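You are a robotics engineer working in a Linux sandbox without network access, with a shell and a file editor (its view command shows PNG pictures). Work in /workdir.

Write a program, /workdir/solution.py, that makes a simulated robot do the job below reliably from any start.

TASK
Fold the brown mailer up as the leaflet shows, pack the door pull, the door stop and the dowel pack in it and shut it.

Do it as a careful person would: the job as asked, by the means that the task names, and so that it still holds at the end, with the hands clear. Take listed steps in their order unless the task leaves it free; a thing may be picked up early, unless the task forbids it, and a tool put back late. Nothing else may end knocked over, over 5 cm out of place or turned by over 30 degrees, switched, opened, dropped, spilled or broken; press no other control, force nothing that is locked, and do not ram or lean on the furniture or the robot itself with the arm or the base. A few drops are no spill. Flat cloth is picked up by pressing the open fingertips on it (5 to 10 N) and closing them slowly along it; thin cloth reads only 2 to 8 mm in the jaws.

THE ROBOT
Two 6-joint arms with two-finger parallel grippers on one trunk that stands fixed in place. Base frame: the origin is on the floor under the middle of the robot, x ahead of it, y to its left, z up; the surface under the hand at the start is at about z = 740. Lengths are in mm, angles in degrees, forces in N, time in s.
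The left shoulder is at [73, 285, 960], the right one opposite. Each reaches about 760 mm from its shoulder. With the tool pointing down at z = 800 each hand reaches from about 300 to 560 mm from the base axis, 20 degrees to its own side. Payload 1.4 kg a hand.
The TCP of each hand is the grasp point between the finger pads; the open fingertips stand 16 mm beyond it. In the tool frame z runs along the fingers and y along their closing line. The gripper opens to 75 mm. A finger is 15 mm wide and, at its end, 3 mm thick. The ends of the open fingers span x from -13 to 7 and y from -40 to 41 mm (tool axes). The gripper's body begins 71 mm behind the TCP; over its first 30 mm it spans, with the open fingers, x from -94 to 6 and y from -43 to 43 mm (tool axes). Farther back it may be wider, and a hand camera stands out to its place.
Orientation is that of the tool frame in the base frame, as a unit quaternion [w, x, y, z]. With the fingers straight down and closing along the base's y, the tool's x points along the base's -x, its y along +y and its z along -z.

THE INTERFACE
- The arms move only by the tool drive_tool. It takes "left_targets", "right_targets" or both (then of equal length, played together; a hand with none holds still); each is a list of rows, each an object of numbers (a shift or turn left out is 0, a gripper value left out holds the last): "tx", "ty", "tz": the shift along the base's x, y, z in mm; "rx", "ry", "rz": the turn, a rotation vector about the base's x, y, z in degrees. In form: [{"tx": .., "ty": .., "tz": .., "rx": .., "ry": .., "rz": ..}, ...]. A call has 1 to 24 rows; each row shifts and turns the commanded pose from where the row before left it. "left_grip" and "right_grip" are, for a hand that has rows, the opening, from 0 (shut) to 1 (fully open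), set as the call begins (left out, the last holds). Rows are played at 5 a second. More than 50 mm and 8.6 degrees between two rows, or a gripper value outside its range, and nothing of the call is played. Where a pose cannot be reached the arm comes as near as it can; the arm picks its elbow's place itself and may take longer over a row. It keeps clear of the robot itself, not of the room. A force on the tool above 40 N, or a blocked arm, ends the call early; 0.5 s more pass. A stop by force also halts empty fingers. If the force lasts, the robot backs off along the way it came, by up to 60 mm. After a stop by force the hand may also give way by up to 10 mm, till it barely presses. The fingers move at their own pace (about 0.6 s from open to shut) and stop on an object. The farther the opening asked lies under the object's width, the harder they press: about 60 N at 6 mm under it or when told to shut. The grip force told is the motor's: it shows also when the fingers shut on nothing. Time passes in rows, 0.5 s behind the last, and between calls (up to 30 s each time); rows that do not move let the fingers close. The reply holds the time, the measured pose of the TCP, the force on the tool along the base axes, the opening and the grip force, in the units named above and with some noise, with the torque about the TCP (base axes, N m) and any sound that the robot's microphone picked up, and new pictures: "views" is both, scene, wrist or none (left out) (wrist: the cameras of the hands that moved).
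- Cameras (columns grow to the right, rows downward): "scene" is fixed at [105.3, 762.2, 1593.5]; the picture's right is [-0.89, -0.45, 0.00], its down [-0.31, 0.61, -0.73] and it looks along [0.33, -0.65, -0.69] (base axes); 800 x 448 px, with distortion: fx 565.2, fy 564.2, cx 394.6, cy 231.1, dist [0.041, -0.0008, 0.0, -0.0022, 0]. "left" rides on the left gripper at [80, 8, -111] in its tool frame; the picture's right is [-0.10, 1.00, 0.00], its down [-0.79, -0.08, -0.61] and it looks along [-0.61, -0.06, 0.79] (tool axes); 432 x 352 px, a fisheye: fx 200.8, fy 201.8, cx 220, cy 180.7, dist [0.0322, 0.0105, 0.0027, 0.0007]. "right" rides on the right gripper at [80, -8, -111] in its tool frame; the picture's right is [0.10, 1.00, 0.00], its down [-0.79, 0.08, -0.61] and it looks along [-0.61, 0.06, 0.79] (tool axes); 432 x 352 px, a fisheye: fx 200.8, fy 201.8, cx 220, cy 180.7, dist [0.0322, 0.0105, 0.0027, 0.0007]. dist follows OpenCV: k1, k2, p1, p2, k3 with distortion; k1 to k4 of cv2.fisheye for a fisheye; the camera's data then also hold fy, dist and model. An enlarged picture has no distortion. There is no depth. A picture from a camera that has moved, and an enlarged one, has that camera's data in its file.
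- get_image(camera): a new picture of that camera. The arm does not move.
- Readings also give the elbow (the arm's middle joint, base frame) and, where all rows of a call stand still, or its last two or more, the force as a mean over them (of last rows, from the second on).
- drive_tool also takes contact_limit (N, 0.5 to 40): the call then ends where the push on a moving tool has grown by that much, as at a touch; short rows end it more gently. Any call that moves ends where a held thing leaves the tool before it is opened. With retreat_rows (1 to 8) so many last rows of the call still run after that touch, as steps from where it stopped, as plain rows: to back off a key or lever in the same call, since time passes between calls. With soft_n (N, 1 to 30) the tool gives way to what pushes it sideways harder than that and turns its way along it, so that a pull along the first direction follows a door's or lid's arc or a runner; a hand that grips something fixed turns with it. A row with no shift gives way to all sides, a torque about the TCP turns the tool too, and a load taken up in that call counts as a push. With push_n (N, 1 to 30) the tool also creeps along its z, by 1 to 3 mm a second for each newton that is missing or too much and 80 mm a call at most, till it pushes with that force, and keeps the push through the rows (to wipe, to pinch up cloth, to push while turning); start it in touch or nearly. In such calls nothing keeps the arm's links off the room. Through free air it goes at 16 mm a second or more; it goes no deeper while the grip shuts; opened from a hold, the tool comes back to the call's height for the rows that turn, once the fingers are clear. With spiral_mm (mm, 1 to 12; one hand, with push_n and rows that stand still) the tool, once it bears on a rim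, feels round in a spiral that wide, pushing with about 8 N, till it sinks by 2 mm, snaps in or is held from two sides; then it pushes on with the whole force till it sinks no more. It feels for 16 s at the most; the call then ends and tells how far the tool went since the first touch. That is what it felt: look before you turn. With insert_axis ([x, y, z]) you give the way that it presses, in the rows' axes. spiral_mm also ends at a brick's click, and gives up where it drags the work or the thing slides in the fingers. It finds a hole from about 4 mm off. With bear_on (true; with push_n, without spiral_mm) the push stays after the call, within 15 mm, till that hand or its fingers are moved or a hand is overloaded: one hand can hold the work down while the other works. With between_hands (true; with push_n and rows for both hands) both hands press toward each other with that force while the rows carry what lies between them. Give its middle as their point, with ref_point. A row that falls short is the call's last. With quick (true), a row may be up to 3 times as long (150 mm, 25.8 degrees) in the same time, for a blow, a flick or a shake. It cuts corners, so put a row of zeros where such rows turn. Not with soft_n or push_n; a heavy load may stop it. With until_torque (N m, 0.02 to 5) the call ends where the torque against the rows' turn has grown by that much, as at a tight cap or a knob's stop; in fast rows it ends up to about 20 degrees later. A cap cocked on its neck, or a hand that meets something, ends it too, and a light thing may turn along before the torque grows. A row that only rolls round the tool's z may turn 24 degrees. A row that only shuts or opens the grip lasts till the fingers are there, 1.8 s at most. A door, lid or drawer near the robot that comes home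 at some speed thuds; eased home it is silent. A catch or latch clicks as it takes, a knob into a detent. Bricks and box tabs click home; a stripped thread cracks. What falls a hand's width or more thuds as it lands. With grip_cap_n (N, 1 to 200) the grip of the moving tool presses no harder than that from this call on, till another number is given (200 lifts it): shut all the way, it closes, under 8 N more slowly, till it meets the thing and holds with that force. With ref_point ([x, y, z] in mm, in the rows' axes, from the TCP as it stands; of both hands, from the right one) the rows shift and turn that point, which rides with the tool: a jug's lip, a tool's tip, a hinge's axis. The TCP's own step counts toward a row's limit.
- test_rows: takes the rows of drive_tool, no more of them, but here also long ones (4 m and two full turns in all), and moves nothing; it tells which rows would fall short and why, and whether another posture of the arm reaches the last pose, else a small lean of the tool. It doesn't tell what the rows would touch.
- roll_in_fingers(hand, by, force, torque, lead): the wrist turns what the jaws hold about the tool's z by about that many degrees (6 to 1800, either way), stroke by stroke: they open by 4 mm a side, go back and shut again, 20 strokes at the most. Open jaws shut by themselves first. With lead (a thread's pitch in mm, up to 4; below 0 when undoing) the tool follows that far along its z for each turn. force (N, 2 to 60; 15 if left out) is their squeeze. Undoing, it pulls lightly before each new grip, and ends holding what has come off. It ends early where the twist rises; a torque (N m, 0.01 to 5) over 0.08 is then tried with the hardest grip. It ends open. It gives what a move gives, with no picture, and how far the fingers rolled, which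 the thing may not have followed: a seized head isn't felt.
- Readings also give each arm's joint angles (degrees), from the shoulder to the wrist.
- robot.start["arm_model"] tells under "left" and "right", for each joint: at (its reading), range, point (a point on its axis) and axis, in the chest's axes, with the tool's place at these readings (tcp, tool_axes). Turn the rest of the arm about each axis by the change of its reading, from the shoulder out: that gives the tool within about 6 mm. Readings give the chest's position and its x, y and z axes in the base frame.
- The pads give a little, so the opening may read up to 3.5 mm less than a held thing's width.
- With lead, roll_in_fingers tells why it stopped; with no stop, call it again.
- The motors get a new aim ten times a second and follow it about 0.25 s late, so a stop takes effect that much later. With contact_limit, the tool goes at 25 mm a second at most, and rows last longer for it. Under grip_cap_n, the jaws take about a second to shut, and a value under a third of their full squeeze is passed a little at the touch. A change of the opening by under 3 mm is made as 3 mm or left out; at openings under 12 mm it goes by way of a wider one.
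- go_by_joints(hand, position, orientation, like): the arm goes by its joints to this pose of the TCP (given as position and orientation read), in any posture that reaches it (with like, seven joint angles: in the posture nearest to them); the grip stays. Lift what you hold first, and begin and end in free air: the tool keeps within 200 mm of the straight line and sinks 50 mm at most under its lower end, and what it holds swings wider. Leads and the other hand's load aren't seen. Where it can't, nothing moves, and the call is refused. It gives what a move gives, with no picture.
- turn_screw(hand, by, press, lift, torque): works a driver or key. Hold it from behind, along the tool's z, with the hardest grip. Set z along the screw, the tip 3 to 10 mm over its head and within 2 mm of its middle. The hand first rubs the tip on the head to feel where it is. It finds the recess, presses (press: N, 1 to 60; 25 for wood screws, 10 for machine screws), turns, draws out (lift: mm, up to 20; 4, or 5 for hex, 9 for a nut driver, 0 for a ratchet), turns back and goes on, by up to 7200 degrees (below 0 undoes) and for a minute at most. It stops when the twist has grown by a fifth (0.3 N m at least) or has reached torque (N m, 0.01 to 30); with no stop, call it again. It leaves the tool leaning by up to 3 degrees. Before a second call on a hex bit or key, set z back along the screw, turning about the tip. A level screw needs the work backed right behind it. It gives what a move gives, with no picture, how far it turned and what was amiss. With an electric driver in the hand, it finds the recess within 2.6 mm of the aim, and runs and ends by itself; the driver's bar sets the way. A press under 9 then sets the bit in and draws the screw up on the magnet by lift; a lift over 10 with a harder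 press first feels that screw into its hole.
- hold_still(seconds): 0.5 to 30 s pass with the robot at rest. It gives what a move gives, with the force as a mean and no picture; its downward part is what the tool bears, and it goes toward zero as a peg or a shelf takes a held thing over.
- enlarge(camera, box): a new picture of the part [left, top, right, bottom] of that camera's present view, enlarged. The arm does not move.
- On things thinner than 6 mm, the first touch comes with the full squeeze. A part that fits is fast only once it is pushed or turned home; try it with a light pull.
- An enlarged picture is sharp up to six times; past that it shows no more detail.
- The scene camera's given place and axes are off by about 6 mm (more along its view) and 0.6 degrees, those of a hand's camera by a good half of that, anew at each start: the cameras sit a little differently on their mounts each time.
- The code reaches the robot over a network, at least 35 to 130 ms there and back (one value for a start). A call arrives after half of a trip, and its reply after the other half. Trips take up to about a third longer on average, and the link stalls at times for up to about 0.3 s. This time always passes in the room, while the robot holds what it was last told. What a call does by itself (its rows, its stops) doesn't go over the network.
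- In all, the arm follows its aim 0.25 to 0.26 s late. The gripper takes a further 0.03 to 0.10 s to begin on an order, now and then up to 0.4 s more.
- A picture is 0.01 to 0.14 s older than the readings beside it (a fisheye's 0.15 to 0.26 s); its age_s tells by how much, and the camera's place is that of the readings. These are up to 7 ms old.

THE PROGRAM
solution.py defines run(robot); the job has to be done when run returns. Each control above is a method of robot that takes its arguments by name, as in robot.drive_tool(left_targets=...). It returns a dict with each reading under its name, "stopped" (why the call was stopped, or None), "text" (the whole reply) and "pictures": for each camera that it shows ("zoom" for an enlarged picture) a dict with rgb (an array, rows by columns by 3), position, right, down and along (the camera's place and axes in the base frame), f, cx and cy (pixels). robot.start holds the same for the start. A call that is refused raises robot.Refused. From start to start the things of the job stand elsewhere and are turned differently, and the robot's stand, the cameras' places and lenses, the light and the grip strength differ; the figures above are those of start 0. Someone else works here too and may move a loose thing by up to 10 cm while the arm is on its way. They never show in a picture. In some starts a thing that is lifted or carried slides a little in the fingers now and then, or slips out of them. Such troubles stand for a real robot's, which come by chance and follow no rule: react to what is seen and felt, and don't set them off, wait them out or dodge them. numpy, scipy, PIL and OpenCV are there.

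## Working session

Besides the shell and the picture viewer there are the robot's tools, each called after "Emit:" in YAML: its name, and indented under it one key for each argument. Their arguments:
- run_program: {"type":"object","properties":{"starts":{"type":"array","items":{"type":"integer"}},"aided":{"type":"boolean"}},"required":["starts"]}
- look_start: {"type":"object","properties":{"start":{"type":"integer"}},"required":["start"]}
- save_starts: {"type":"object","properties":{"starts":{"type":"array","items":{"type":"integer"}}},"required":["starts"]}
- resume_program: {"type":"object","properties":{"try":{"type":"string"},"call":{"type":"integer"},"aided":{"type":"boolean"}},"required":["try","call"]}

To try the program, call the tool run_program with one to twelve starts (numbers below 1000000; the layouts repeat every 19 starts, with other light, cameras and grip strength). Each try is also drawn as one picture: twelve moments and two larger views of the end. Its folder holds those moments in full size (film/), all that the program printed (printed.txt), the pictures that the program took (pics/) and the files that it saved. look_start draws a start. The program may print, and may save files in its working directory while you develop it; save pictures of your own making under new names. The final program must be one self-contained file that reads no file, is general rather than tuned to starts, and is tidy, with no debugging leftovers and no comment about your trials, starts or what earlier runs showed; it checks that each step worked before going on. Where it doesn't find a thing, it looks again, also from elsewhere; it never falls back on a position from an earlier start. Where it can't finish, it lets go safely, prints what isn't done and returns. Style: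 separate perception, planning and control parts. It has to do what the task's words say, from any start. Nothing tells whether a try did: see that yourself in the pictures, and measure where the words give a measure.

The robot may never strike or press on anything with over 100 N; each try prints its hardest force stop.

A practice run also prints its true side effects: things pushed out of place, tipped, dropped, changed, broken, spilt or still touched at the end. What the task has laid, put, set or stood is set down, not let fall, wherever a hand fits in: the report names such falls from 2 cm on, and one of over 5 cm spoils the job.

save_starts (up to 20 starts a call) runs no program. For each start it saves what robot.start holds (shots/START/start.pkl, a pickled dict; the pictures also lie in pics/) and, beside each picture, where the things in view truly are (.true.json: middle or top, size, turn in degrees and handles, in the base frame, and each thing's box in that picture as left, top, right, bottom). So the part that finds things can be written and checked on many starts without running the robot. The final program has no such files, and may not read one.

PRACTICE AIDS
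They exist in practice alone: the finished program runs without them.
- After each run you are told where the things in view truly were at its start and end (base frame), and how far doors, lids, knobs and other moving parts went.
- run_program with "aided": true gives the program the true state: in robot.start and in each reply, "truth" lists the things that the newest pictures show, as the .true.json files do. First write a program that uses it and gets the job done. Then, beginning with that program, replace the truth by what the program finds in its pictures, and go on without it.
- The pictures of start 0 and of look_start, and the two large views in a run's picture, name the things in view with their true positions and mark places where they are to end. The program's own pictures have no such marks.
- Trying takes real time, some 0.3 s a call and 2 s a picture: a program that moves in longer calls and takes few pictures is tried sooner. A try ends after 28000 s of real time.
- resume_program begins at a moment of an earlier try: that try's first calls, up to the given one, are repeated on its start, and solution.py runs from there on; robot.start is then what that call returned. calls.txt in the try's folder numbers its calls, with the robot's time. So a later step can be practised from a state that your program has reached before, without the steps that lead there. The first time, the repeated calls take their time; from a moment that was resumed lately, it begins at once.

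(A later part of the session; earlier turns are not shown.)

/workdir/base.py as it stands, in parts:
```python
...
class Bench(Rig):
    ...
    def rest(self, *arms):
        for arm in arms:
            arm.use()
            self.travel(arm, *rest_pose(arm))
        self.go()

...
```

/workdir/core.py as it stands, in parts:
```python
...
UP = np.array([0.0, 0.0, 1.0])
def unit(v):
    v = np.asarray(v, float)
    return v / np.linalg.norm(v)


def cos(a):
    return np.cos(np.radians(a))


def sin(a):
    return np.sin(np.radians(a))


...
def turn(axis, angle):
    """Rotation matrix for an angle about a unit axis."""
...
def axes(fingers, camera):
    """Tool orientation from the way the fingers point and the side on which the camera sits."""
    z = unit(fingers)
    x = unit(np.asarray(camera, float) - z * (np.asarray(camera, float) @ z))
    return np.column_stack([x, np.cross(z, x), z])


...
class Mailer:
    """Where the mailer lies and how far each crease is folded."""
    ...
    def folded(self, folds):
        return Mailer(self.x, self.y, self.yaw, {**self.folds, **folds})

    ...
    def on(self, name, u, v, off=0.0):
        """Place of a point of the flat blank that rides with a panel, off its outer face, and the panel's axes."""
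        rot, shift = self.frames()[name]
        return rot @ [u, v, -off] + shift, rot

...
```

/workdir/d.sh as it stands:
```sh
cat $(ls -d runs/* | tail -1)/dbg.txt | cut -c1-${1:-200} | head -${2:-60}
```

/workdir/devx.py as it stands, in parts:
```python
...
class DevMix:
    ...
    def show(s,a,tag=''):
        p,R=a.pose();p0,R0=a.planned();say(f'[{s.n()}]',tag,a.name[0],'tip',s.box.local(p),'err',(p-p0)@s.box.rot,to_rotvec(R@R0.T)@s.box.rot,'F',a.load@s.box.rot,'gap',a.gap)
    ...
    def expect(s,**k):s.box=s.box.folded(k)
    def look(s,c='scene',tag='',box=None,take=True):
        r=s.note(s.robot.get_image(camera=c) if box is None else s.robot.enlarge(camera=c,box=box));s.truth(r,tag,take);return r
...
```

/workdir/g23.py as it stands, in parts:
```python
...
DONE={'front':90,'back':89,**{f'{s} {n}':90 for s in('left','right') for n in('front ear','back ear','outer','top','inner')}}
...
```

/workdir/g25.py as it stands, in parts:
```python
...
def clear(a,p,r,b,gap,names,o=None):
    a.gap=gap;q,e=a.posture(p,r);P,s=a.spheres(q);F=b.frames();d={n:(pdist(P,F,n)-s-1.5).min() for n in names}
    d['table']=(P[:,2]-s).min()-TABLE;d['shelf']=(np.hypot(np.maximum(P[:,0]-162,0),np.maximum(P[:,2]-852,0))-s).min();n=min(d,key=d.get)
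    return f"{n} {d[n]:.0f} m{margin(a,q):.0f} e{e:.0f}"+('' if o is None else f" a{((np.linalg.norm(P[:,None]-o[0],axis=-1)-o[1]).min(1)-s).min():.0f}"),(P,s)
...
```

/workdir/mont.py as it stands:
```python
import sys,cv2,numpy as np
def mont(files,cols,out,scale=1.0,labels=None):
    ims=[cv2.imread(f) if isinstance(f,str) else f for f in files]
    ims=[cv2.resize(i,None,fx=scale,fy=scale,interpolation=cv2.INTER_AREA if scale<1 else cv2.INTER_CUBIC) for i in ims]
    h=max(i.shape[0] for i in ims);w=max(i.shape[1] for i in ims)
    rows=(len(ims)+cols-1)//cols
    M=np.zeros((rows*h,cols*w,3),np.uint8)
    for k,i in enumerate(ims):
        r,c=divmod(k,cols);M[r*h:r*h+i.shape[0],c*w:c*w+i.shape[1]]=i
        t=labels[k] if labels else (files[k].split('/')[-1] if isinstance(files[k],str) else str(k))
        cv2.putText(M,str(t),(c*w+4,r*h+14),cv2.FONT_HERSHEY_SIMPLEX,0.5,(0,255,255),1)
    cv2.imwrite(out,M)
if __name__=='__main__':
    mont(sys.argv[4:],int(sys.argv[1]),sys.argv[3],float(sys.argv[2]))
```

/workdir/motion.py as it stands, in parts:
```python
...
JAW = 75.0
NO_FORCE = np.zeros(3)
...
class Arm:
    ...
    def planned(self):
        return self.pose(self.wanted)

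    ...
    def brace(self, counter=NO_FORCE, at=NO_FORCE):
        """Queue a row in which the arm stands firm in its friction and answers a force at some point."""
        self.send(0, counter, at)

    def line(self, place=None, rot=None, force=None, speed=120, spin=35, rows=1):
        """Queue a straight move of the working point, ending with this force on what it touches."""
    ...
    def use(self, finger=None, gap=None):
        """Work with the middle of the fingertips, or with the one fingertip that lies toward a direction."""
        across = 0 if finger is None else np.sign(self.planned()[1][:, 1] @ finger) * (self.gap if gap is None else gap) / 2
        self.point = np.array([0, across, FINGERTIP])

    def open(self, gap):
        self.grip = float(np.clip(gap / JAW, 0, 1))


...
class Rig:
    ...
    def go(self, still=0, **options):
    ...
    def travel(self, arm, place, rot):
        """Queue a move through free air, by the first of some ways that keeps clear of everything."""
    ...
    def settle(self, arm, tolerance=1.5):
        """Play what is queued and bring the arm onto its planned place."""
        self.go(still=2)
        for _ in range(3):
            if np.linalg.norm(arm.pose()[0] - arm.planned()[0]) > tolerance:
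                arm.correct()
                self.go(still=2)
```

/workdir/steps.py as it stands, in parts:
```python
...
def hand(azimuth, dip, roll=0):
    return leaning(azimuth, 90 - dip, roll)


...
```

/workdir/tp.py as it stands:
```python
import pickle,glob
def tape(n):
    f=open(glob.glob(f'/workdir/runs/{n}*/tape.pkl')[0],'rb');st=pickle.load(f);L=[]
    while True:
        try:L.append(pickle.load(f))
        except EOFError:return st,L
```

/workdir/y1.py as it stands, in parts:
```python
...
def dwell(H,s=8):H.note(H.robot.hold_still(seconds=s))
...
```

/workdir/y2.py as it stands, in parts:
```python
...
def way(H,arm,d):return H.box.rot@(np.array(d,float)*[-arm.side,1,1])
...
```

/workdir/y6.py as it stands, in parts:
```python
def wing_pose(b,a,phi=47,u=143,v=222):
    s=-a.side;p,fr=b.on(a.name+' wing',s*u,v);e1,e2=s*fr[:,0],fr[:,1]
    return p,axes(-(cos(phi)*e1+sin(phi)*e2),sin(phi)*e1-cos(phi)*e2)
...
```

```bash
cd /workdir && cat y6.py y7.py y8.py; cat g33.py g34.py opt2.py g25.py
```

```text
def wing_pose(b,a,phi=47,u=143,v=222):
    s=-a.side;p,fr=b.on(a.name+' wing',s*u,v);e1,e2=s*fr[:,0],fr[:,1]
    return p,axes(-(cos(phi)*e1+sin(phi)*e2),sin(phi)*e1-cos(phi)*e2)
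def wings(H):
    def st(tag):
        for a in H.arms:H.show(a,tag)
        H.look('right',take=False)
    for a in H.arms:
        p,r=wing_pose(H.box,a);a.use();a.open(32);H.travel(a,p-55*r[:,2],r);H.go()
    for a in H.arms:a.line(*wing_pose(H.box,a),speed=60)
    H.go(still=1)
    for a in H.arms:a.open(0)
    H.go(still=5,grip_cap_n=20);st('gripped')
    for part in([(w,0) for w in np.linspace(0,96,17)[1:]],[(96,l) for l in np.linspace(0,39,11)[1:]]):
        for w,l in part:
            H.box=H.box.folded({'left wing':w,'right wing':w,'lid':l})
            for a in H.arms:a.line(*wing_pose(H.box,a),speed=200,spin=45)
        H.go(still=2);st((w,l))
    def move(dx,w,l,rows):
        b=H.box;H.box=Mailer(b.x+dx,b.y+dx/2,b.yaw+abs(dx)/12,{**b.folds,'left wing':w,'right wing':w,'lid':l})
        for a in H.arms:a.line(*wing_pose(H.box,a),rows=rows)
    move(30,92,42,6);H.go(still=30);st('peak');move(-5,88,36,3);move(-5,84,29,4);H.go(still=3);st('eased')
    for a in H.arms:a.open(22)
    H.go(still=3);st('open')
    for a in H.arms:p,r=a.planned();a.line(p-27*r[:,2]+5*UP,speed=80);a.line(p-30*r[:,2]+30*UP+way(H,a,(70,0,0)),turn(H.box.rot@U,-12)@r,speed=80)
    H.go();H.look('right');H.look('scene')
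TUCKH=[(17,hand(148,62,-10)),(60,hand(124,68,-45)),(110,hand(120,66,-52)),(180,hand(104,36,-62))]
def tuck_pose(H,lid,a,r,off,fn,ft):
    p,fr=H.box.folded({'lid':lid,'tuck':a}).on('tuck',10,261.4+r,off)
    return p,H.box.rot@blend(TUCKH,lid+a),fn*fr[:,2]+ft*fr[:,1]
def follow(H,R,o,keys,step=6):
    keys=np.array(keys,float)
    for k0,k1 in zip(keys,keys[1:]):
        n=1+int(np.abs(k1-k0)[:2].sum()/step)
        for f in np.arange(1,n+1)/n:
            p,r,F=tuck_pose(H,*(k0+f*(k1-k0)));R.line(p,r,F)
            while len(o.queue)<len(R.queue):o.brace(-F,p)
def tuck(H):
    L,R=H.arms;b=H.box;l0=b.folds['lid']
    def st(tag):H.show(R,tag);H.look('right',take=False);H.look('left',take=False)
    L.use();L.open(0);H.travel(L,b.point((-112,-25,100)),b.rot@axes(slope(0,50),-V));H.go()
    R.use();R.open(0);p,r,f=tuck_pose(H,l0,0,56,30,0,0);H.travel(R,p,r);H.go()
    L.line(b.point((-104.5,-25,86)),speed=60);H.settle(L);L.line(b.point((-104.5,-25,77)),speed=20);L.line(force=-10*UP,rows=3);L.brace();H.go();H.show(L);H.look('left',take=False)
    for keys in([(l0,0,56,30,0,0),(l0,0,56,4,0,0),(l0+6,4,56,3,.3,0),(42,10,56,3,.6,0)],[(42,10,56,3,.6,0),(50,25,56,3,1.2,-1)],[(50,25,56,3,1.2,-1),(51,55,56,3,1.7,-1)],[(51,55,56,3,1.7,-1),(50,105,56,3,2,.3)]):
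        follow(H,R,L,keys);H.go(still=1);st(keys[-1][:2])
    follow(H,R,L,[(50,105,56,3,2,.3),(46,70,56,4,0,0),(34,45,56,4,0,0),(30,35,56,15,0,0),(30,35,40,15,0,0)],10);H.go(still=1);st('back')
    for keys in([(30,35,40,15,0,0),(32,45,40,3,0,0),(46,60,40,3,.8,0),(50,90,40,3,2.3,0),(52,114,40,3,3,1)],[(52,114,40,3,3,1),(70,112,40,3,2.8,1.5)]):
        follow(H,R,L,keys,5);H.go(still=1);st(keys[-1][:2])
    p,r=R.planned();R.line(p-50*r[:,2],force=NO_FORCE,speed=60);L.brace();H.go(still=1);H.look('right')
    L.line(force=NO_FORCE,rows=3);p,r=L.planned();L.line(p-60*r[:,2]);H.go();H.look('left');H.look('scene')
    if 'DRY' in globals():H.expect(lid=68,tuck=100)
def shut(H):
    L,R=H.arms;b=H.box;l0=b.folds['lid'];rot=b.rot@hand(130,70,0)
    on=lambda l,off:b.folded({'lid':l}).on('lid',0,137+105,off)[0]
    H.travel(R,on(l0,40),rot);R.line(on(l0,4),speed=60)
    for l in np.linspace(l0,91,6)[1:]:R.line(on(l,2),force=-2.5*UP,speed=40)
    H.go(still=2);H.show(R);H.look('right',take=False)
    R.line(force=-7*UP,rows=3);H.go(still=2);H.show(R);H.look('right',take=False)
    R.line(force=NO_FORCE,rows=3);R.line(on(90,70),speed=60);H.go(still=3);H.look('right',take=False);dwell(H,5);H.look('right')
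def run(robot):
    H=part5(robot);H.look('right');wings(H);tuck(H);shut(H)
LIDH=[(30,hand(175,62,54)),(90,hand(180,66,50))]
def wings(H):
    L,R=H.arms
    def st(tag):
        for a in H.arms:H.show(a,tag)
        H.look('right',take=False)
    for a in H.arms:
        p,r=wing_pose(H.box,a);a.use();a.open(32);H.travel(a,p-55*r[:,2],r);H.go()
    for a in H.arms:a.line(*wing_pose(H.box,a),speed=60)
    H.go(still=1)
    for a in H.arms:a.open(0)
    H.go(still=5,grip_cap_n=20);st('gripped')
    for part in([(w,0) for w in np.linspace(0,96,17)[1:]],[(96,l) for l in np.linspace(0,39,11)[1:]]):
        for w,l in part:
            H.box=H.box.folded({'left wing':w,'right wing':w,'lid':l})
            for a in H.arms:a.line(*wing_pose(H.box,a),speed=200,spin=45)
        H.go(still=2);st((w,l))
    b=H.box;H.box=b=Mailer(b.x+28,b.y+14,b.yaw,{**b.folds,'left wing':90,'right wing':90,'lid':40})
    for a in H.arms:a.line(*wing_pose(H.box,a),rows=6)
    H.go(still=3);st('peak')
    def leave(a):
        a.open(22);H.go(still=3);H.look('right',take=False);p,r=a.planned();a.line(p-27*r[:,2]+5*UP,speed=80);a.line(p-30*r[:,2]+30*UP+way(H,a,(70,0,0)),turn(H.box.rot@U,-12)@r,speed=80);H.go()
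    on=lambda l,off:(b.folded({'lid':l}).on('lid',5,137+98,off)[0],b.rot@blend(LIDH,l))
    L.brace();leave(R);H.look('right',take=False)
    R.open(0);H.travel(R,*on(38,30));R.line(*on(38,2),speed=50);H.go(still=1);H.show(R,'behind');H.look('right',take=False)
    leave(L);H.look('left',take=False)
    for part in(np.linspace(38,62,5),np.linspace(62,88,6)):
        for l in part[1:]:R.line(*on(l,2),-1.5*UP,speed=60)
        H.go(still=1);H.show(R,l);H.look('right',take=False)
    R.line(force=-9*UP,rows=3);H.go(still=2);H.show(R,'down');H.look('right',take=False)
    d=np.array([400-b.x,40-b.y,0]);R.line(R.planned()[0]+d,force=-9*UP+4.5*unit(d),speed=60);R.line(force=-9*UP,rows=1);H.go(still=2);H.show(R,'dragged');H.look('right',take=False)
    H.box=b=Mailer(400,40,b.yaw,b.folds);R.line(force=NO_FORCE,rows=3);R.line(*on(55,25),speed=60);R.line(on(55,25)[0]+b.rot@[100,0,30]);H.go(still=2);H.expect(lid=58);H.look('right');H.look('scene')
TUCKH=[(45,hand(160,64,-37)),(110,hand(140,48,-63)),(180,hand(120,40,-63))]
def tuck_pose(H,lid,a,r,off,fn,ft):
    p,fr=H.box.folded({'lid':lid,'tuck':a}).on('tuck',0,261.4+r,off)
    return p,H.box.rot@blend(TUCKH,lid+a),fn*fr[:,2]+ft*fr[:,1]
def stop_pose(b,back,up=0):return b.point((0,72.5+back,57+up)),b.rot@turn(V,-24)@turn(U,-3)@axes(-UP,-V)
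def tuck(H):
    L,R=H.arms;b=H.box;l0=b.folds['lid']
    def st(tag):H.show(R,tag);H.show(L);H.look('right',take=False)
    L.use();L.open(62);H.travel(L,*stop_pose(b,22));H.go();H.box=b=Mailer(*b.point((0,-8,0))[:2],b.yaw,b.folds);L.line(*stop_pose(b,0),speed=40);H.go(still=1);H.show(L,'stop');H.look('left',take=False)
    R.use();R.open(0);p,r,f=tuck_pose(H,l0-6,0,48,20,0,0);H.travel(R,p,r);L.brace();H.go()
    K=[(l0-6,0,48,20,0,0),(l0-2,0,48,3,0,0),(72,12,48,3,1,-.3),(77,45,48,3,1.9,-.6),(70,70,47,3,2.6,-1),(60,88,45,3,3.2,-1.2),(55,100,45,3,3.6,-1.2),(54,115,44,3,4.2,-.5),(67,115,43,3,4.2,1.2)]
    for i,j in((0,2),(2,3),(3,4),(4,5),(5,6),(6,7),(7,8)):
        follow(H,R,L,K[i:j+1],5);H.go(still=1);st(K[j][:2])
    p,r=R.planned();R.line(p-10*r[:,2],force=NO_FORCE,rows=3);R.line(p-60*r[:,2],speed=80);L.brace();H.go(still=1);H.expect(lid=67,tuck=100);H.look('right')
    L.line(*stop_pose(b,15),speed=60);L.line(stop_pose(b,15,100)[0]+b.rot@[-100,0,0]);H.go();H.look('left');H.look('scene')
def shut(H):
    L,R=H.arms;b=H.box;l0=b.folds['lid']
    on=lambda l,off:(b.folded({'lid':l}).on('lid',0,137+100,off)[0],b.rot@blend(LIDH,l))
    H.travel(R,*on(l0,30));R.line(*on(l0,4),speed=60)
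    for l in np.linspace(l0,91,6)[1:]:R.line(*on(l,2),force=-3*UP,speed=40)
    H.go(still=2);H.show(R);H.look('right',take=False)
    R.line(force=-9*UP,rows=3);H.go(still=2);H.show(R);H.look('right',take=False)
    R.line(force=NO_FORCE,rows=3);R.line(*on(90,70),speed=60);H.go(still=3);H.look('right',take=False);dwell(H,10);H.look('right');H.look('scene')
KINDS={
 'door pull':dict(outline=[(-65,17),(-65,-17),(-45,-17),(-39,5),(39,5),(45,-17),(65,-17),(65,17)],height=16,grip=(0,11),twist=0,width=12,squeeze=25),
 'up':dict(outline=[(-65,8),(-65,-8),(65,-8),(65,8)],height=34,grip=(0,0),twist=0,width=16,squeeze=25),
 'door stop':dict(outline=[(-55,15),(-55,-15),(55,-15),(55,-12)],height=17,grip=(-16,-4.8),twist=-7,width=21,squeeze=20),
 'dowel pack':dict(outline=[(-40,22.5),(-40,-22.5),(40,-22.5),(40,22.5)],height=16,grip=(0,0),twist=0,width=45,squeeze=7)}
class Thing:
    def __init__(s,name,x,y,yaw,floor=TABLE):
        s.name=name;s.__dict__.update(KINDS[name]);s.x,s.y,s.yaw,s.floor=x,y,yaw,floor;s.rot=turn(UP,yaw);s.origin=np.array([x,y,floor])
    def point(s,p):return s.origin+np.asarray(p,float)@s.rot.T
    def hold(s,end,tilt,lean=0,gap=None):
        along=end*turn(UP,s.yaw+s.twist)@U;gap=s.width if gap is None else gap
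        rot=turn(along,lean)@axes(-UP*cos(tilt)-along*sin(tilt),along)
        return s.point([*s.grip,3.5+6.5*abs(sin(tilt))+(gap/2)*abs(sin(lean))])-along*(6*sin(tilt)-2),rot
def see(H,name,c='scene'):
    for t in H.look(c,take=False).get('truth',[]):
        if t['name']==name.replace('up','door pull'):p=H.cal(t['centre']);say('   ',name,p,t['yaw'],'tilt',t['tilt'],'local',H.box.local(p));return Thing('up' if name=='door pull' and 755<p[2]<759 else name,p[0],p[1],t['yaw'])
def overlook(H,arm,T,d=190):
    best=None
    for tilt in(0,15,30,45):
        rot=leaning(heading(T.origin-arm.chain.points[0]),tilt);p=T.origin-rot@unit([-.35,0,1])*d*1.35-rot@(H.cameras[arm].nominal[0]-arm.point);q,e=arm.posture(p,rot)
        if e<.5 and arm.margin(q)>8:break
    arm.open(JAW);H.travel(arm,p,rot);H.go(still=2);return see(H,T.name,arm.name)
def choose(arm,T):
    best=None
    for end in(1,-1):
        for tilt in(10,20,30):
            for lean in(0,-8,8):
                q,e=arm.posture(*T.hold(end,tilt,lean));s=min(arm.margin(q),25)-5*e-.1*abs(tilt-20)-abs(lean)
                if best is None or s>best[0]:best=s,end,tilt,lean
    say('grasp',best);return best
def draw(H,arm,T,r=470):
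    d=(T.origin-arm.chain.points[0])*[1,1,0];rot=leaning(heading(d),40);p=T.point([*T.grip,T.height+4]);shift=unit(d)*(r-np.linalg.norm(d))
    arm.open(15);H.travel(arm,p+40*UP,rot);arm.line(p+8*UP,speed=60);arm.line(p,speed=20);arm.line(force=-4*UP,rows=2);H.go(still=1);H.show(arm,'press');see(H,T.name,arm.name)
    arm.line(p+shift,force=-4*UP+2.2*unit(shift),speed=60);H.go(still=1);H.show(arm,'drawn');see(H,T.name,arm.name);arm.line(force=NO_FORCE,rows=2);arm.line(p+shift+60*UP);H.go()
    return Thing(T.name,*(T.origin+shift)[:2],T.yaw)
def pick(H,arm,T):
    _,end,tilt,lean=choose(arm,T);gap=min(JAW,T.width+30);p,r=T.hold(end,tilt,lean,gap)
    arm.open(gap);H.travel(arm,p+45*UP,r);arm.line(p+18*UP,speed=60);H.settle(arm);arm.line(p,speed=30);H.go(still=1);H.show(arm,'down')
    arm.open(0);H.go(still=8,grip_cap_n=T.squeeze);H.show(arm,'shut');arm.line(p+60*UP,speed=80);H.go();H.show(arm,'up');see(H,T.name,arm.name)
    return end,tilt
def put(H,arm,name,end,tilt,v,z):
    b=H.box;K=KINDS[name];yaw=b.yaw+(0 if end*arm.side<0 else 180)-K['twist']
    T=Thing(name,*b.point((0,v,0))[:2],yaw,TABLE+z)
    if z>10:T=Thing(name,*(2*T.origin-T.point([*T.grip,0]))[:2],yaw,TABLE+z)
    gv=b.local(T.point([*T.grip,0]))[1];lean=np.interp(gv,[-5,25,47],[0,12,19]);p,r=T.hold(end,tilt);r=turn(b.rot@U,lean)@r
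    p=p+UP*sin(lean)*(gv-b.local(T.point(np.c_[T.outline,np.zeros(len(T.outline))]))[:,1].min())
    H.travel(arm,p+(100-z)*UP-b.rot@V*lean*.4,r);H.settle(arm);H.show(arm,'over');see(H,name,arm.name);arm.line(p+12*UP,speed=70);arm.line(p-UP,speed=20);arm.line(force=-2*UP,rows=2);H.go(still=1);H.show(arm,'set');see(H,name,arm.name)
    arm.line(force=NO_FORCE,rows=2);arm.open(T.width+10);H.go(still=4);arm.line(p+(110-z)*UP-b.rot@V*lean*.6,speed=90);H.go();see(H,name,arm.name)
def pack(H):
    L,R=H.arms;H.rest(L,R);TT={n:see(H,n) for n in KINDS if n!='up'};TT={n:T or Thing(n,*{'door stop':(296,-409,-58),'door pull':(493,400,-93),'dowel pack':(652,-384,-60)}[n]) for n,T in TT.items()}
    for a,n,v,z in((L,'door pull',36,3),(R,'dowel pack',-14,3),(R,'door stop',-14,19)):
        a.use();T=overlook(H,a,TT[n]) or TT[n];H.robot.enlarge(camera=a.name,box=[120,40,320,200])
        if n=='dowel pack':T=draw(H,a,T);T=overlook(H,a,T) or T
        for _ in range(3):
            try:put(H,a,T.name,*pick(H,a,T),v,z);break
            except Setback as e:
                say('setback',e);a.line(a.planned()[0]+60*UP);H.go();H.anchor(a);T=overlook(H,a,T) or T;H.robot.enlarge(camera=a.name,box=[120,40,320,200])
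        if a is L:H.rest(L)
    H.rest(R)
def run(robot):
    H=part5(robot);pack(H);H.look('scene');wings(H);tuck(H);shut(H)
from g25 import *
def tg(b,dl,cam,u,r):
    p,fr=b.on('tuck',u,261.4+r);e1,e2=fr[:,0],fr[:,1]
    return p,axes(-(cos(dl)*e1+sin(dl)*e2),cam*(sin(dl)*e1-cos(dl)*e2))
if __name__=='__main__':
 W={**DONE,'left wing':89,'right wing':89}
 b0=Mailer(468,-5,-92,{**W,'lid':39})
 ow=clear(L,*wing_pose(b0,L,47),b0,22,['lid'])[1];N=['lid','right wing','front','right top']
 for cam in(1,-1):
  for dl in(10,0,-15,-30):
    print(cam,dl,'start',clear(R,*tg(b0,dl,cam,72,40),b0,40,N,ow)[0],tg(b0,dl,cam,72,40)[1][:,0])
    for x,y,yaw in((468,-5,-92),(468,-40,-110),(440,-40,-120)):
        b1=Mailer(x,y,yaw,W);print('     ',x,y,yaw,' | '.join(clear(R,*tg(b1.folded({'lid':l,'tuck':a}),dl,cam,72,40),b1.folded({'lid':l,'tuck':a}),3,N)[0] for l,a in((50,30),(55,65),(55,100),(66,108))))
from g33 import *
N=['lid','tuck','front','right top','left top']
print('tuck grip')
for x in(420,450):
 for dl,u in((90,10),(80,30),(65,40)):
  for cam in(1,):
    out=[]
    for l,a in((0,0),(10,0),(0,50),(-10,100),(-10,108),(-20,110)):
        b=Mailer(x,0,-90,{**DONE,'lid':l,'tuck':a});c,ow=clear(L,*wing_pose(b,L,35,147,219),b,3,N)
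        out.append(clear(R,*tg(b,dl,cam,u,42),b,30,['lid','right wing','front'],ow)[0])
    print(x,dl,' | '.join(out))
print('wing grips')
for phi,u,v in((35,147,219),(38,149,217),(30,146,221)):
    out=[]
    for x,w,l,a,g in((430,0,-15,100,3),(430,0,0,55,32),(450,96,0,55,3),(480,90,33,55,3),(480,88,33,65,22),(510,90,33,55,3)):
        b=Mailer(x,0,-90,{**DONE,'lid':l,'tuck':a,'left wing':w,'right wing':w});out.append(clear(L,*wing_pose(b,L,phi,u,v),b,g,N)[0])
    print(phi,' | '.join(out))
    for x in(480,510):
        b=Mailer(x,0,-90,{**DONE,'lid':33,'tuck':55,'left wing':88,'right wing':88});p,r=wing_pose(b,L,phi,u,v);print('    exit',x,clear(L,p-25*r[:,2],r,b,22,N)[0])
"dev: hand-key optimiser with exact panel distances"
from opt import *
EDG={n:(p['outline'],np.roll(p['outline'],-1,0)-p['outline']) for n,p in PANELS.items()}
def pdist(P,fr,name):
    R,t=fr[name];L=(P-t)@R;a,d=EDG[name];X=L[:,None,:2]-a
    D=np.linalg.norm(X-np.clip((X*d).sum(-1)/(d*d).sum(-1),0,1)[...,None]*d,axis=-1).min(1)
    return np.hypot(np.where(inside(a,L[:,:2]),0,D),L[:,2])
def slack(a,q,F,gap,why=False):
    "F: dict(T=tree,fr=frames,names=exact panels,o=other spheres)"
    a.gap=gap;P,r=a.spheres(q);p,R=a.pose(q);h=np.linalg.norm(P-p,axis=1);k=h>14;P,r,h=P[k],r[k],h[k];need=np.minimum(.2*h,15)
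    D={'things':F['T'].query(P)[0]-r-1.5-need,'table':P[:,2]-TABLE-r-.6*need,'shelf':np.hypot(np.maximum(P[:,0]-162,0),np.maximum(P[:,2]-852,0))-r-15}
    for n in F['names']:D[n]=pdist(P,F['fr'],n)-r-1.5-need+(np.clip(38-h,0,20) if n==F['names'][0] and 'n' in F else 0)
    if F.get('o') is not None:D['arm']=(np.linalg.norm(P[:,None]-F['o'][0],axis=-1)-F['o'][1]).min(1)-r-35
    n=min(D,key=lambda n:D[n].min())
    return (D[n].min(),n,round(h[D[n].argmin()])) if why else D[n].min()
def frame(at,p,b,names,o=None,skip=()):
    return dict(at=at,p=p,rot=b.rot,fr=b.frames(),names=names,T=tree(b,list(names)+list(skip)),o=o)
def score2(a,frames,keys,gap=0,cap=10,verbose=False):
    S=[]
    for FF in frames:
        q=None
        for F in FF:
            R=F['rot']@blend(keys,F['at']);q,e=a.posture(F['p'],R) if q is None else a.chain.solve(F['p']-R@a.point,R,q,steps=12)
            c=slack(a,q,F,gap,True);S.append(min(c[0],margin(a,q)-10-e,cap,60*(R[:,2]@F['n']+.15) if 'n' in F else 99))
            if verbose:print('  ',round(F['at']),q,'slack',round(c[0]),*c[1:],'miss',round(e,1),'marg',round(margin(a,q)))
    S=np.array(S);K=np.array(keys)[:,1:]
    return S.min()+.5*S.mean()-.01*np.abs(np.diff(K,axis=0)).sum()
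def tune2(a,frames,keys,gap=0,n=200,step=16,seed=0,cap=10):
    g=np.random.default_rng(seed);K=np.array(keys,float);s=score2(a,frames,K,gap,cap)
    for i in range(n):
        N=K.copy();d=g.normal(size=(len(K),3))*step*(.15**(i/n))*[1,.6,1.5]
        N[:,1:]+=d*(g.random((len(K),1))<.5) if i%3 else d[0]
        t=score2(a,frames,N,gap,cap)
        if t>s:s,K=t,N
    return round(s,1),np.round(K).astype(int).tolist()
def wall_holder(b,s=1,u=55,lean=25):
    a=ARM['left' if s>0 else 'right'];p,fr=b.on('front',-s*u,-112);r=axes(fr[:,1]*cos(lean)+s*fr[:,0]*sin(lean),-s*fr[:,0]);a.gap=3;pt=a.point;a.point=np.array([0,0,16.]);q,e=a.posture(p,r);a.point=pt
    return a.spheres(q)
from g23 import *
def tuck_grip(b,a,dl,cam,u=74,r=47):
    s=-a.side;p,fr=b.on('tuck',s*u,261.4+r);e1,e2=s*fr[:,0],fr[:,1]
    return p,axes(-(cos(dl)*e1+sin(dl)*e2),cam*(sin(dl)*e1-cos(dl)*e2))
def clear(a,p,r,b,gap,names,o=None):
    a.gap=gap;q,e=a.posture(p,r);P,s=a.spheres(q);F=b.frames();d={n:(pdist(P,F,n)-s-1.5).min() for n in names}
    d['table']=(P[:,2]-s).min()-TABLE;d['shelf']=(np.hypot(np.maximum(P[:,0]-162,0),np.maximum(P[:,2]-852,0))-s).min();n=min(d,key=d.get)
    return f"{n} {d[n]:.0f} m{margin(a,q):.0f} e{e:.0f}"+('' if o is None else f" a{((np.linalg.norm(P[:,None]-o[0],axis=-1)-o[1]).min(1)-s).min():.0f}"),(P,s)
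if __name__=='__main__':
  b0=Mailer(440,0,-90,{**DONE,'left wing':89,'right wing':89,'lid':39})
  ow=clear(L,*wing_pose(b0,L,47),b0,3,['lid'])[1]
  b1=b0.folded({'lid':50,'tuck':70});rot=np.diag([-1,1,1])@hand(122,54,-59)@np.diag([1,-1,1]);of=clear(L,b1.on('tuck',-30,303,3)[0],b1.rot@rot,b1,0,['lid'])[1]
  for cam in(1,-1):
   for dl in(30,45,60):
    print(cam,dl,' | '.join(clear(R,*tuck_grip(b,R,dl,cam),b,g,['lid','right wing','front','right top'],o)[0] for b,g,o in((b0,30,ow),(b0.folded({'lid':50,'tuck':35}),3,None),(b1,25,of),(b0.folded({'lid':50,'tuck':85}),3,None))))
```

```bash
cd /workdir && grep -E "^\[3(5[5-9]|6[0-9]|7[0-9])\]" runs/077_start13/dbg.txt | cut -c1-220; cat g23.py | head -30; cat opt.py | head -30; cat d2.sh v.sh pv.py
```

```text
[355]  TRUTH 436 -21 z741 yaw -93.5 tilt 0 Rfe=90 Rinner=89 Router=90 Rtop=91
[361] gripped l tip [-142.    64.4  156.5] err [ 1.  -0.8 -3. ] [-0.3  0.1 -0.1] F [-0.1  4.4 -0.2] gap 2.4
[361] gripped r tip [141.5  65.2 156.1] err [-1.5  0.1 -3.4] [0.  0.  0.1] F [0.4 0.3 3.1] gap 2.4
[362]  TRUTH 435 -22 z742 yaw -93.5 tilt 0 Lbe=90 Linner=89 Louter=90 Ltop=90 Lwing=-1 Rbe=90 Rinner=89 Router=90 Rtop=91
[363] (np.float64(96.0), 0) l tip [-94.2  19.4 156.8] err [-1.9 -0.8 -3.3] [-0.2  0.6 -0. ] F [-2.  -2.6 -1.4] gap 2.4
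[363] (np.float64(96.0), 0) r tip [ 92.9  19.6 156.9] err [ 0.6 -0.7 -3.1] [ 0.1 -0.5  0.6] F [ 3.2 -0.9  0.8] gap 2.4
[364]  TRUTH 435 -20 z742 yaw -93.5 tilt 0 Lbe=90 Linner=89 Louter=90 Ltop=90 Lwing=94 Rinner=89 Router=90 Rtop=91 Rwing=96
[365] (96, np.float64(39.0)) l tip [-96.  -25.2 110.1] err [-3.6 -1.6 -2.8] [-0.5  0.6  1.1] F [-0.1  0.4  2. ] gap 2.4
[365] (96, np.float64(39.0)) r tip [ 93.  -25.3 112.4] err [ 0.7 -1.7 -0.5] [ 0.4  0.  -0.8] F [ 0.6 -0.4  3.1] gap 2.4
[366]  TRUTH 438 -19 z742 yaw -92.5 tilt 0 Lbe=90 Louter=90 Ltop=90 Lwing=95 lid=38 Rbe=90 Rfe=90 Rinner=89 Router=90 Rtop=91 Rwing=97
[367] peak l tip [-100.3  -26.4  108.6] err [-3.2 -1.9 -2.6] [-0.3  0.9  0.4] F [-0.1 -0.4  3.5] gap 2.4
[367] peak r tip [ 97.7 -24.7 110.7] err [ 0.6 -0.3 -0.5] [ 0.3  0.3 -0.7] F [ 2.  -2.5  2.2] gap 2.4
[368]  TRUTH 466 -5 z741 yaw -92.5 tilt 0 Lbe=90 Louter=90 Ltop=90 Lwing=88 lid=39 Rbe=90 Rfe=90 Rinner=89 Router=90 Rtop=91 Rwing=92
[370]  TRUTH 467 -5 z742 yaw -92.5 tilt 0 Lbe=90 Louter=90 Ltop=90 Lwing=88 lid=39 Rbe=90 Rfe=90 Rinner=89 Router=90 Rtop=91 Rwing=88
[372]  TRUTH 467 -5 z742 yaw -92.5 tilt 0 front=90 Lbe=90 Linner=89 Louter=90 Ltop=90 Lwing=88 lid=39 Rfe=90 Rtop=91 Rwing=88
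[374] behind r tip [  2.9   9.6 152.6] err [-2.1  2.5 -1. ] [0.9 0.2 0.1] F [-2.2  3.6  1.5] gap 0.0
[375]  TRUTH 466 -6 z742 yaw -92.5 tilt 0 front=90 Lbe=90 Lfe=90 Linner=89 Louter=90 Ltop=90 Lwing=88 lid=39 Rtop=91 Rwing=88
[377]  TRUTH 466 -6 z742 yaw -92.5 tilt 0 front=90 Lbe=90 Lfe=90 Linner=89 Louter=90 Ltop=90 Lwing=88 lid=38 Rtop=91 Rwing=88
[379]  TRUTH 466 -6 z743 yaw -92.5 tilt 1 back=91 front=90 Lfe=90 Linner=89 Louter=90 Ltop=90 Lwing=88 lid=37 Rtop=91 Rwing=88
from opt2 import *
R,L=ARM['right'],ARM['left']
DONE={'front':90,'back':89,**{f'{s} {n}':90 for s in('left','right') for n in('front ear','back ear','outer','top','inner')}}
def wing_pose(b,a,phi,u=143,v=222,cam=-1):
    s=-a.side;p,fr=b.on(a.name+' wing',s*u,v);e1,e2=s*fr[:,0],fr[:,1]
    return p,axes(-(cos(phi)*e1+sin(phi)*e2),cam*(-sin(phi)*e1+cos(phi)*e2))
if __name__=='__main__':
 for x in(410,440,470):
  for phi in(35,45,55):
    out=[];q={}
    for w,l in((0,0),(45,0),(96,0),(96,25),(96,38)):
        b=Mailer(x,0,-90,{**DONE,'lid':l,'left wing':w,'right wing':w});S={}
        for a in(R,L):
            p,r=wing_pose(b,a,phi);a.gap=3 if w else 30;q[a],e=a.posture(p,r);S[a]=a.spheres(q[a])
        F=b.frames();P,s=S[R];d={n:(pdist(P,F,n)-s-1.5)[np.linalg.norm(P-wing_pose(b,R,phi)[0],axis=1)>0].min() for n in('lid','tuck','front','right top')}
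        d['arm']=((np.linalg.norm(P[:,None]-S[L][0],axis=-1)-S[L][1]).min(1)-s).min();d['table']=(P[:,2]-s).min()-TABLE;d['shelf']=(np.hypot(np.maximum(P[:,0]-162,0),np.maximum(P[:,2]-852,0))-s).min();n=min(d,key=d.get)
        out.append(f"{n} {d[n]:.0f} a{d['arm']:.0f} m{margin(R,q[R]):.0f} e{e:.0f}")
    print(x,phi,' | '.join(out))
"dev: fast clearance + search helpers"
from motion import *
import pickle,functools
np.set_printoptions(precision=1,suppress=True,linewidth=200)
ST=pickle.load(open('/workdir/shots/17/start.pkl','rb'));ARM={h:Arm(h,ST) for h in('left','right')}
U,V=np.array([1.,0,0]),np.array([0,1.,0])
def tree(box,skip=()):
    return cKDTree(np.vstack([SURFACES[n]@r.T+s for n,(r,s) in box.frames().items() if n not in skip]))
def margin(a,q): return np.minimum(q-a.chain.range[:,0],a.chain.range[:,1]-q).min()
def room(a,q,T,gap=0,other=None,hmin=15):
    a.gap=gap;P,r=a.spheres(q);p,R=a.chain.pose(q);k=(16-(P-p)@R[:,2]>hmin)|(np.linalg.norm(P-p,axis=1)>100);P,r=P[k],r[k]
    d=[(t.query(P)[0]-r-1.5).min() for t in T]+[(P[:,2]-TABLE-r).min()+3,(np.hypot(np.maximum(P[:,0]-162,0),np.maximum(P[:,2]-852,0))-r).min()]
    if other is not None:d.append((np.linalg.norm(P[:,None]-other[0],axis=-1)-other[1]-r[:,None]).min()-25)
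    return min(d)
def hand(az,el,roll):
    "roll 0: camera low/behind, +90: camera to the right of the pointing direction"
    return leaning(az,90-el,roll)
def search(f,lo,hi,n=250,m=350,seed=0):
    g=np.random.default_rng(seed);lo,hi=np.array(lo,float),np.array(hi,float);X=[g.uniform(lo,hi) for _ in range(n)];S=sorted([(f(x),tuple(x)) for x in X])[::-1][:3];out=[]
    for s,x in S:
        x=np.array(x)
        for i in range(m//3):
            y=np.clip(x+g.normal(size=len(x))*(hi-lo)*.12*.98**i,lo,hi);t=f(y)
            if t>s:s,x=t,y
        out.append((round(s,1),x))
    return sorted(out,key=lambda o:-o[0])
def blend(keys,at):
    return Slerp([k[0] for k in keys],Rotation.from_matrix([hand(*k[1:]) for k in keys]))(np.clip(at,keys[0][0],keys[-1][0])).as_matrix()
def held(h,box,spot,o,gap=0):
    a=ARM[h];a.gap=gap;q,e=a.posture(box.point(spot),box.rot@hand(*o))
sh d.sh 400 ${1:-60} | sed -E 's/ (L|R)(be|fe|inner|outer|top)=(88|89|90|91)//g; s/ (back|front)=(88|89|90)//g' | cut -c1-${2:-150}
# montage of the last N pictures of the newest run: sh v.sh N cols scale
d=$(ls -d runs/* | tail -1); python3 mont.py ${2:-2} ${3:-1.5} tmp/m.png $(ls $d/pics/*.png | tail -${1:-2})
"montage of the pictures of given calls: python3 pv.py RUN cols scale call..."
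import sys,cv2
from tp import tape
from mont import mont
st,L=tape(sys.argv[1]);ims=[];lab=[]
for n in sys.argv[4:]:
    for k,p in L[int(n)-1][2]['pictures'].items():ims.append(p['rgb'][...,::-1].copy());lab.append(f'{n} {k}')
mont(ims,int(sys.argv[2]),'tmp/m.png',float(sys.argv[3]),lab)
```

```bash
cd /workdir && cat > g35.py <<'EOF'
from g25 import *
def vee(b,l,a,r1,gap,lean,u,pitch=None):
    b=b.folded({'lid':l,'tuck':a});r2=-r1*cos(a)+np.sqrt(gap**2-(r1*sin(a))**2)
    p1=b.on('tuck',u,261.4+r1,1.5)[0];p2=b.on('lid',u,261.4-r2,1.5)[0];y=unit(p2-p1);e=b.rot@U
    if pitch is not None:y=b.rot@turn(U,pitch)@V
    z=np.cross(y,e);return p1+y*gap/2,axes(z*cos(lean)-e*sin(lean),e),r2,np.degrees(np.arcsin(y[2]))
if __name__=='__main__':
 W={**DONE,'left wing':89,'right wing':89}
 for x in(440,467,490):
  b0=Mailer(x,-5,-92.5,{**W,'lid':39});ow=clear(L,*wing_pose(b0,L,47),b0,22,['lid'])[1]
  for lean in(15,25,35):
    out=[]
    for l,a,g,pi,o in((39,0,75,10,ow),(39,30,75,-5,ow),(39,55,75,None,ow),(48,80,65,None,None),(52,118,44,None,None),(67,118,44,None,None)):
        b=b0.folded({'lid':l,'tuck':a});p,r,r2,sl=vee(b0,l,a,45,g,lean,10,pi);out.append(clear(R,p,r,b,g,['front','right top'],o)[0].split(' ',2)[2]+f' s{sl:.0f}')
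    print(x,lean,' | '.join(out))
 for a in(30,40,50,55,60,65,70):
    b=b0.folded({'tuck':a});print(a,[clear(L,*wing_pose(b,L,phi,u,v),b,g,['tuck'])[0] for phi,u,v in((47,143,222),(38,149,217)) for g in(3,22)])
EOF
python3 g35.py
```

```text
440 15 m21 e0 a63 s10 | m5 e0 a53 s-5 | m0 e23 a45 s-23 | m29 e0 s-0 | m55 e0 s25 | m38 e0 s40
440 25 m33 e0 a71 s10 | m19 e0 a63 s-5 | m0 e5 a61 s-23 | m40 e0 s-0 | m46 e0 s25 | m29 e0 s40
440 35 m43 e0 a78 s10 | m31 e0 a70 s-5 | m12 e0 a71 s-23 | m51 e0 s-0 | m38 e0 s25 | m22 e0 s40
467 15 m16 e0 a63 s10 | m0 e6 a52 s-5 | m0 e35 a41 s-23 | m24 e0 s-0 | m61 e0 s25 | m43 e0 s40
467 25 m29 e0 a71 s10 | m13 e0 a63 s-5 | m0 e17 a58 s-23 | m36 e0 s-0 | m52 e0 s25 | m34 e0 s40
467 35 m40 e0 a78 s10 | m26 e0 a70 s-5 | m2 e0 a71 s-23 | m47 e0 s-0 | m44 e0 s25 | m28 e0 s40
490 15 m8 e0 a63 s10 | m0 e16 a49 s-5 | m0 e46 a38 s-23 | m19 e0 s-0 | m61 e0 s25 | m47 e0 s40
490 25 m24 e0 a71 s10 | m2 e0 a63 s-5 | m0 e28 a55 s-23 | m32 e0 s-0 | m57 e0 s25 | m39 e0 s40
490 35 m36 e0 a78 s10 | m20 e0 a70 s-5 | m0 e10 a68 s-23 | m44 e0 s-0 | m49 e0 s25 | m32 e0 s40
30 ['tuck -4 m12 e0', 'tuck -7 m12 e0', 'tuck 4 m0 e16', 'tuck 3 m0 e16']
40 ['tuck -4 m12 e0', 'tuck -7 m12 e0', 'tuck -4 m0 e16', 'tuck -8 m0 e16']
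50 ['tuck -7 m12 e0', 'tuck -8 m12 e0', 'tuck -2 m0 e16', 'tuck -4 m0 e16']
55 ['tuck -11 m12 e0', 'tuck -11 m12 e0', 'tuck -4 m0 e16', 'tuck -5 m0 e16']
60 ['tuck -8 m12 e0', 'tuck -9 m12 e0', 'tuck -9 m0 e16', 'tuck -9 m0 e16']
65 ['tuck -6 m12 e0', 'tuck -8 m12 e0', 'tuck -10 m0 e16', 'tuck -11 m0 e16']
70 ['tuck -8 m12 e0', 'tuck -12 m12 e0', 'tuck -5 m0 e16', 'tuck -6 m0 e16']
```

```bash
cd /workdir && grep -E "^\[3(7[3-9]|8[0-9]|9[0-9])\]" runs/077_start13/dbg.txt | sed -E 's/ (L|R)(be|fe|inner|outer|top)=(88|89|90|91)//g' | cut -c1-170; python3 pv.py 077 3 1 375 379 381
```

```text
[374] behind r tip [  2.9   9.6 152.6] err [-2.1  2.5 -1. ] [0.9 0.2 0.1] F [-2.2  3.6  1.5] gap 0.0
[375]  TRUTH 466 -6 z742 yaw -92.5 tilt 0 front=90 Lwing=88 lid=39 Rwing=88
[377]  TRUTH 466 -6 z742 yaw -92.5 tilt 0 front=90 Lwing=88 lid=38 Rwing=88
[379]  TRUTH 466 -6 z743 yaw -92.5 tilt 1 back=91 front=90 Lwing=88 lid=37 Rwing=88
[380] 62.0 r tip [  5.6 -16.9 121.3] err [ 0.5  3.2 -2. ] [ 0.7 -0.3 -0.1] F [-2.   4.1 -0.4] gap 0.0
[381]  TRUTH 399 -5 z741 yaw -104.5 tilt 0 back=91 Lwing=84 lid=25 Rwing=84
[382] 88.0 r tip [  4.5 -21.8  86.8] err [-0.5 11.1  5.7] [ 2.1  0.6 -0.4] F [0.  1.2 2.4] gap 0.0
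[383]  TRUTH 377 -0 z741 yaw -104.5 tilt 0 back=91 Lwing=84 lid=23 Rwing=84
[384] down r tip [  9.4 -25.3  72.3] err [ 4.4  7.6 -8.8] [ 1.9 -1.4 -0.3] F [1.1 1.2 9.2] gap 0.0
[385]  TRUTH 371 1 z741 yaw -104.5 tilt 0 back=91 Lwing=82 lid=21 Rwing=82
[386] dragged r tip [ -26.7 -100.7   72.4] err [10.9 -1.1 -8.7] [-0.4 -2.5 -0.2] F [-0.4  2.9  7.6] gap 0.0
[387]  TRUTH 298 42 z741 yaw -104.5 tilt 0 back=91 front=90 Lwing=80 lid=19 Rwing=80
[389]  TRUTH 297 42 z741 yaw -103.5 tilt 0 back=91 Lwing=69 lid=17 Rwing=55
[390]  TRUTH 297 42 z741 yaw -103.5 tilt 0 back=91 Lwing=69 lid=17 Rwing=55
```

View /workdir/tmp/m.png

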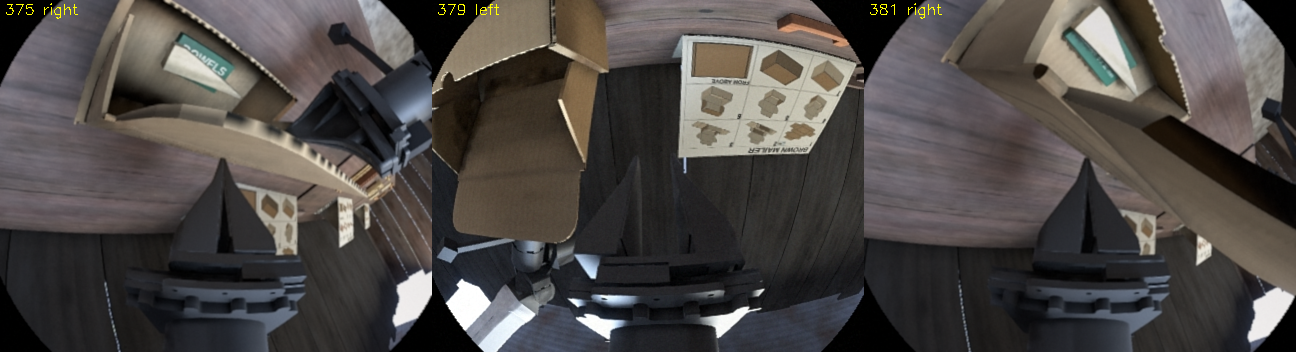

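```bash
cd /workdir
python3 - <<'EOF'
from core import *
from scipy.optimize import brentq
b=Mailer(0,0,0,{'back':90,'front':90})
for a in(0,20,40,50,60,72,80,90,95,100,102):
    def f(l):
        p,fr=b.folded({'lid':l,'tuck':a}).on('tuck',0,261.4);d=np.array([0,-65.5,814])-p;return d@fr[:,2]-1.5,d@fr[:,1]
    l=brentq(lambda l:f(l)[0],40,95);print(a,round(l,1),round(f(l)[1],1))
EOF
cat > y9.py <<'EOF'
def wings(H):
    L,R=H.arms
    def st(tag):
        for a in H.arms:H.show(a,tag)
        H.look('right',take=False)
    for a in H.arms:
        p,r=wing_pose(H.box,a);a.use();a.open(32);H.travel(a,p-55*r[:,2],r);H.go()
    for a in H.arms:a.line(*wing_pose(H.box,a),speed=60)
    H.go(still=1)
    for a in H.arms:a.open(0)
    H.go(still=5,grip_cap_n=20);st('gripped')
    for part in([(w,0) for w in np.linspace(0,96,17)[1:]],[(96,l) for l in np.linspace(0,39,11)[1:]]):
        for w,l in part:
            H.box=H.box.folded({'left wing':w,'right wing':w,'lid':l})
            for a in H.arms:a.line(*wing_pose(H.box,a),speed=200,spin=45)
        H.go(still=2);st((w,l))
    b=H.box;H.box=b=Mailer(b.x+28,b.y+14,b.yaw,{**b.folds,'left wing':90,'right wing':90,'lid':40})
    for a in H.arms:a.line(*wing_pose(H.box,a),rows=6)
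    H.go(still=3);st('peak')
    def leave(a):
        a.open(22);H.go(still=3);H.look('right',take=False);p,r=a.planned();a.line(p-27*r[:,2]+5*UP,speed=80);a.line(p-30*r[:,2]+30*UP+way(H,a,(70,0,0)),turn(H.box.rot@U,-12)@r,speed=80);H.go()
    L.brace();leave(R);H.look('right');b=H.box
    rot=b.rot@hand(90,76);R.point=np.array([6.,0,16])
    on=lambda l,off,rho=108:(b.folded({'lid':l}).on('lid',52,137+rho,off)[0],rot)
    R.open(16);H.travel(R,*on(39,25));H.settle(R);R.line(*on(39,1),speed=40);R.line(force=-1.5*UP,rows=2);H.go(still=1);H.show(R,'behind');H.look('right',take=False)
    leave(L);H.look('left',take=False)
    for part in(np.linspace(39,60,5),np.linspace(60,88,6)):
        for l in part[1:]:R.line(*on(l,1.5,108-(l-39)/8),-2.5*UP,speed=50)
        H.go(still=1);H.show(R,l);H.look('right',take=False)
    R.line(force=-5*UP,rows=2);H.go(still=1);H.show(R,'down');H.look('right')
def vee(b,arm,l,a,r1=42,r2=33,lean=30,u=-35):
    b=b.folded({'lid':l,'tuck':a});p1=b.on('tuck',u,261.4+r1,1.5)[0];p2=b.on('lid',u,261.4-r2,1.5)[0];y=unit(p2-p1);e=b.rot@U;z=np.cross(y,e);e=-arm.side*e
    return (p1+p2)/2,axes(z*cos(lean)-e*sin(lean),e),np.linalg.norm(p2-p1),z
def tuck(H):
    L,R=H.arms;b=H.box;L.point=np.array([6.,0,16])
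    def st(tag):H.show(L,tag);H.look('left',take=False)
    p,r,g,z=vee(b,L,88,0);L.open(JAW);H.travel(L,p+35*UP,r);H.settle(L);st('over');L.line(p+10*UP,speed=60);L.line(p,speed=20);L.line(force=4*z,rows=2);H.go(still=1);st('landed')
    R.line(force=NO_FORCE,rows=2);R.line(R.planned()[0]+b.rot@[60,0,70]);H.go();H.look('right',take=False)
    K=np.array([(88,0,4),(87.5,25,5),(85,50,5),(80,72,4),(70,90,2),(56,105,0),(52,120,0),(66,120,1)],float)
    for k0,k1 in zip(K,K[1:]):
        for f in np.linspace(0,1,6)[1:]:
            l,a,F=k0+f*(k1-k0);p,r,g,z=vee(b,L,l,a);L.line(p,r,F*z)
            if f==.4:H.go();L.open(vee(b,L,*k1[:2])[2])
        H.go(still=1,grip_cap_n=20);st((k1[:2],g))
    L.open(g+22);H.go(still=3);st('open');p,r=L.planned();L.line(p-60*r[:,2],force=NO_FORCE);H.go(still=2);H.expect(lid=65,tuck=100);H.look('left');H.look('scene')
    L.use();H.rest(L)
def shut(H):
    L,R=H.arms;b=H.box;l0=b.folds['lid'];rot=b.rot@hand(90,76)
    on=lambda l,off:(b.folded({'lid':l}).on('lid',0,137+100,off)[0],rot)
    H.travel(R,*on(l0,30));R.line(*on(l0,3),speed=60)
    for l in np.linspace(l0,91,6)[1:]:R.line(*on(l,1.5),force=-3*UP,speed=40)
    H.go(still=2);H.show(R);H.look('right',take=False)
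    R.line(force=-9*UP,rows=3);H.go(still=2);H.show(R);H.look('right',take=False)
    R.line(force=NO_FORCE,rows=3);R.line(*on(90,70),speed=60);H.go(still=3);H.look('right',take=False);dwell(H,10);H.look('right');H.look('scene')
EOF
sh b.sh y1.py y2.py y3.py y4.py y5.py y6.py y7.py y8.py y9.py 077_start13:372 && python3 dry.py
```

```text
0 89.6 5.1
20 88.7 5.9
40 87.5 7.7
50 86.6 9.3
60 85.3 11.9
72 82.6 17.5
80 79.4 24.5
90 71.8 40.8
95 66.2 53.1
100 59.4 67.7
102 56.4 74.1
   TRAVEL left lack 0.0 ends 39.6 -19.8
```

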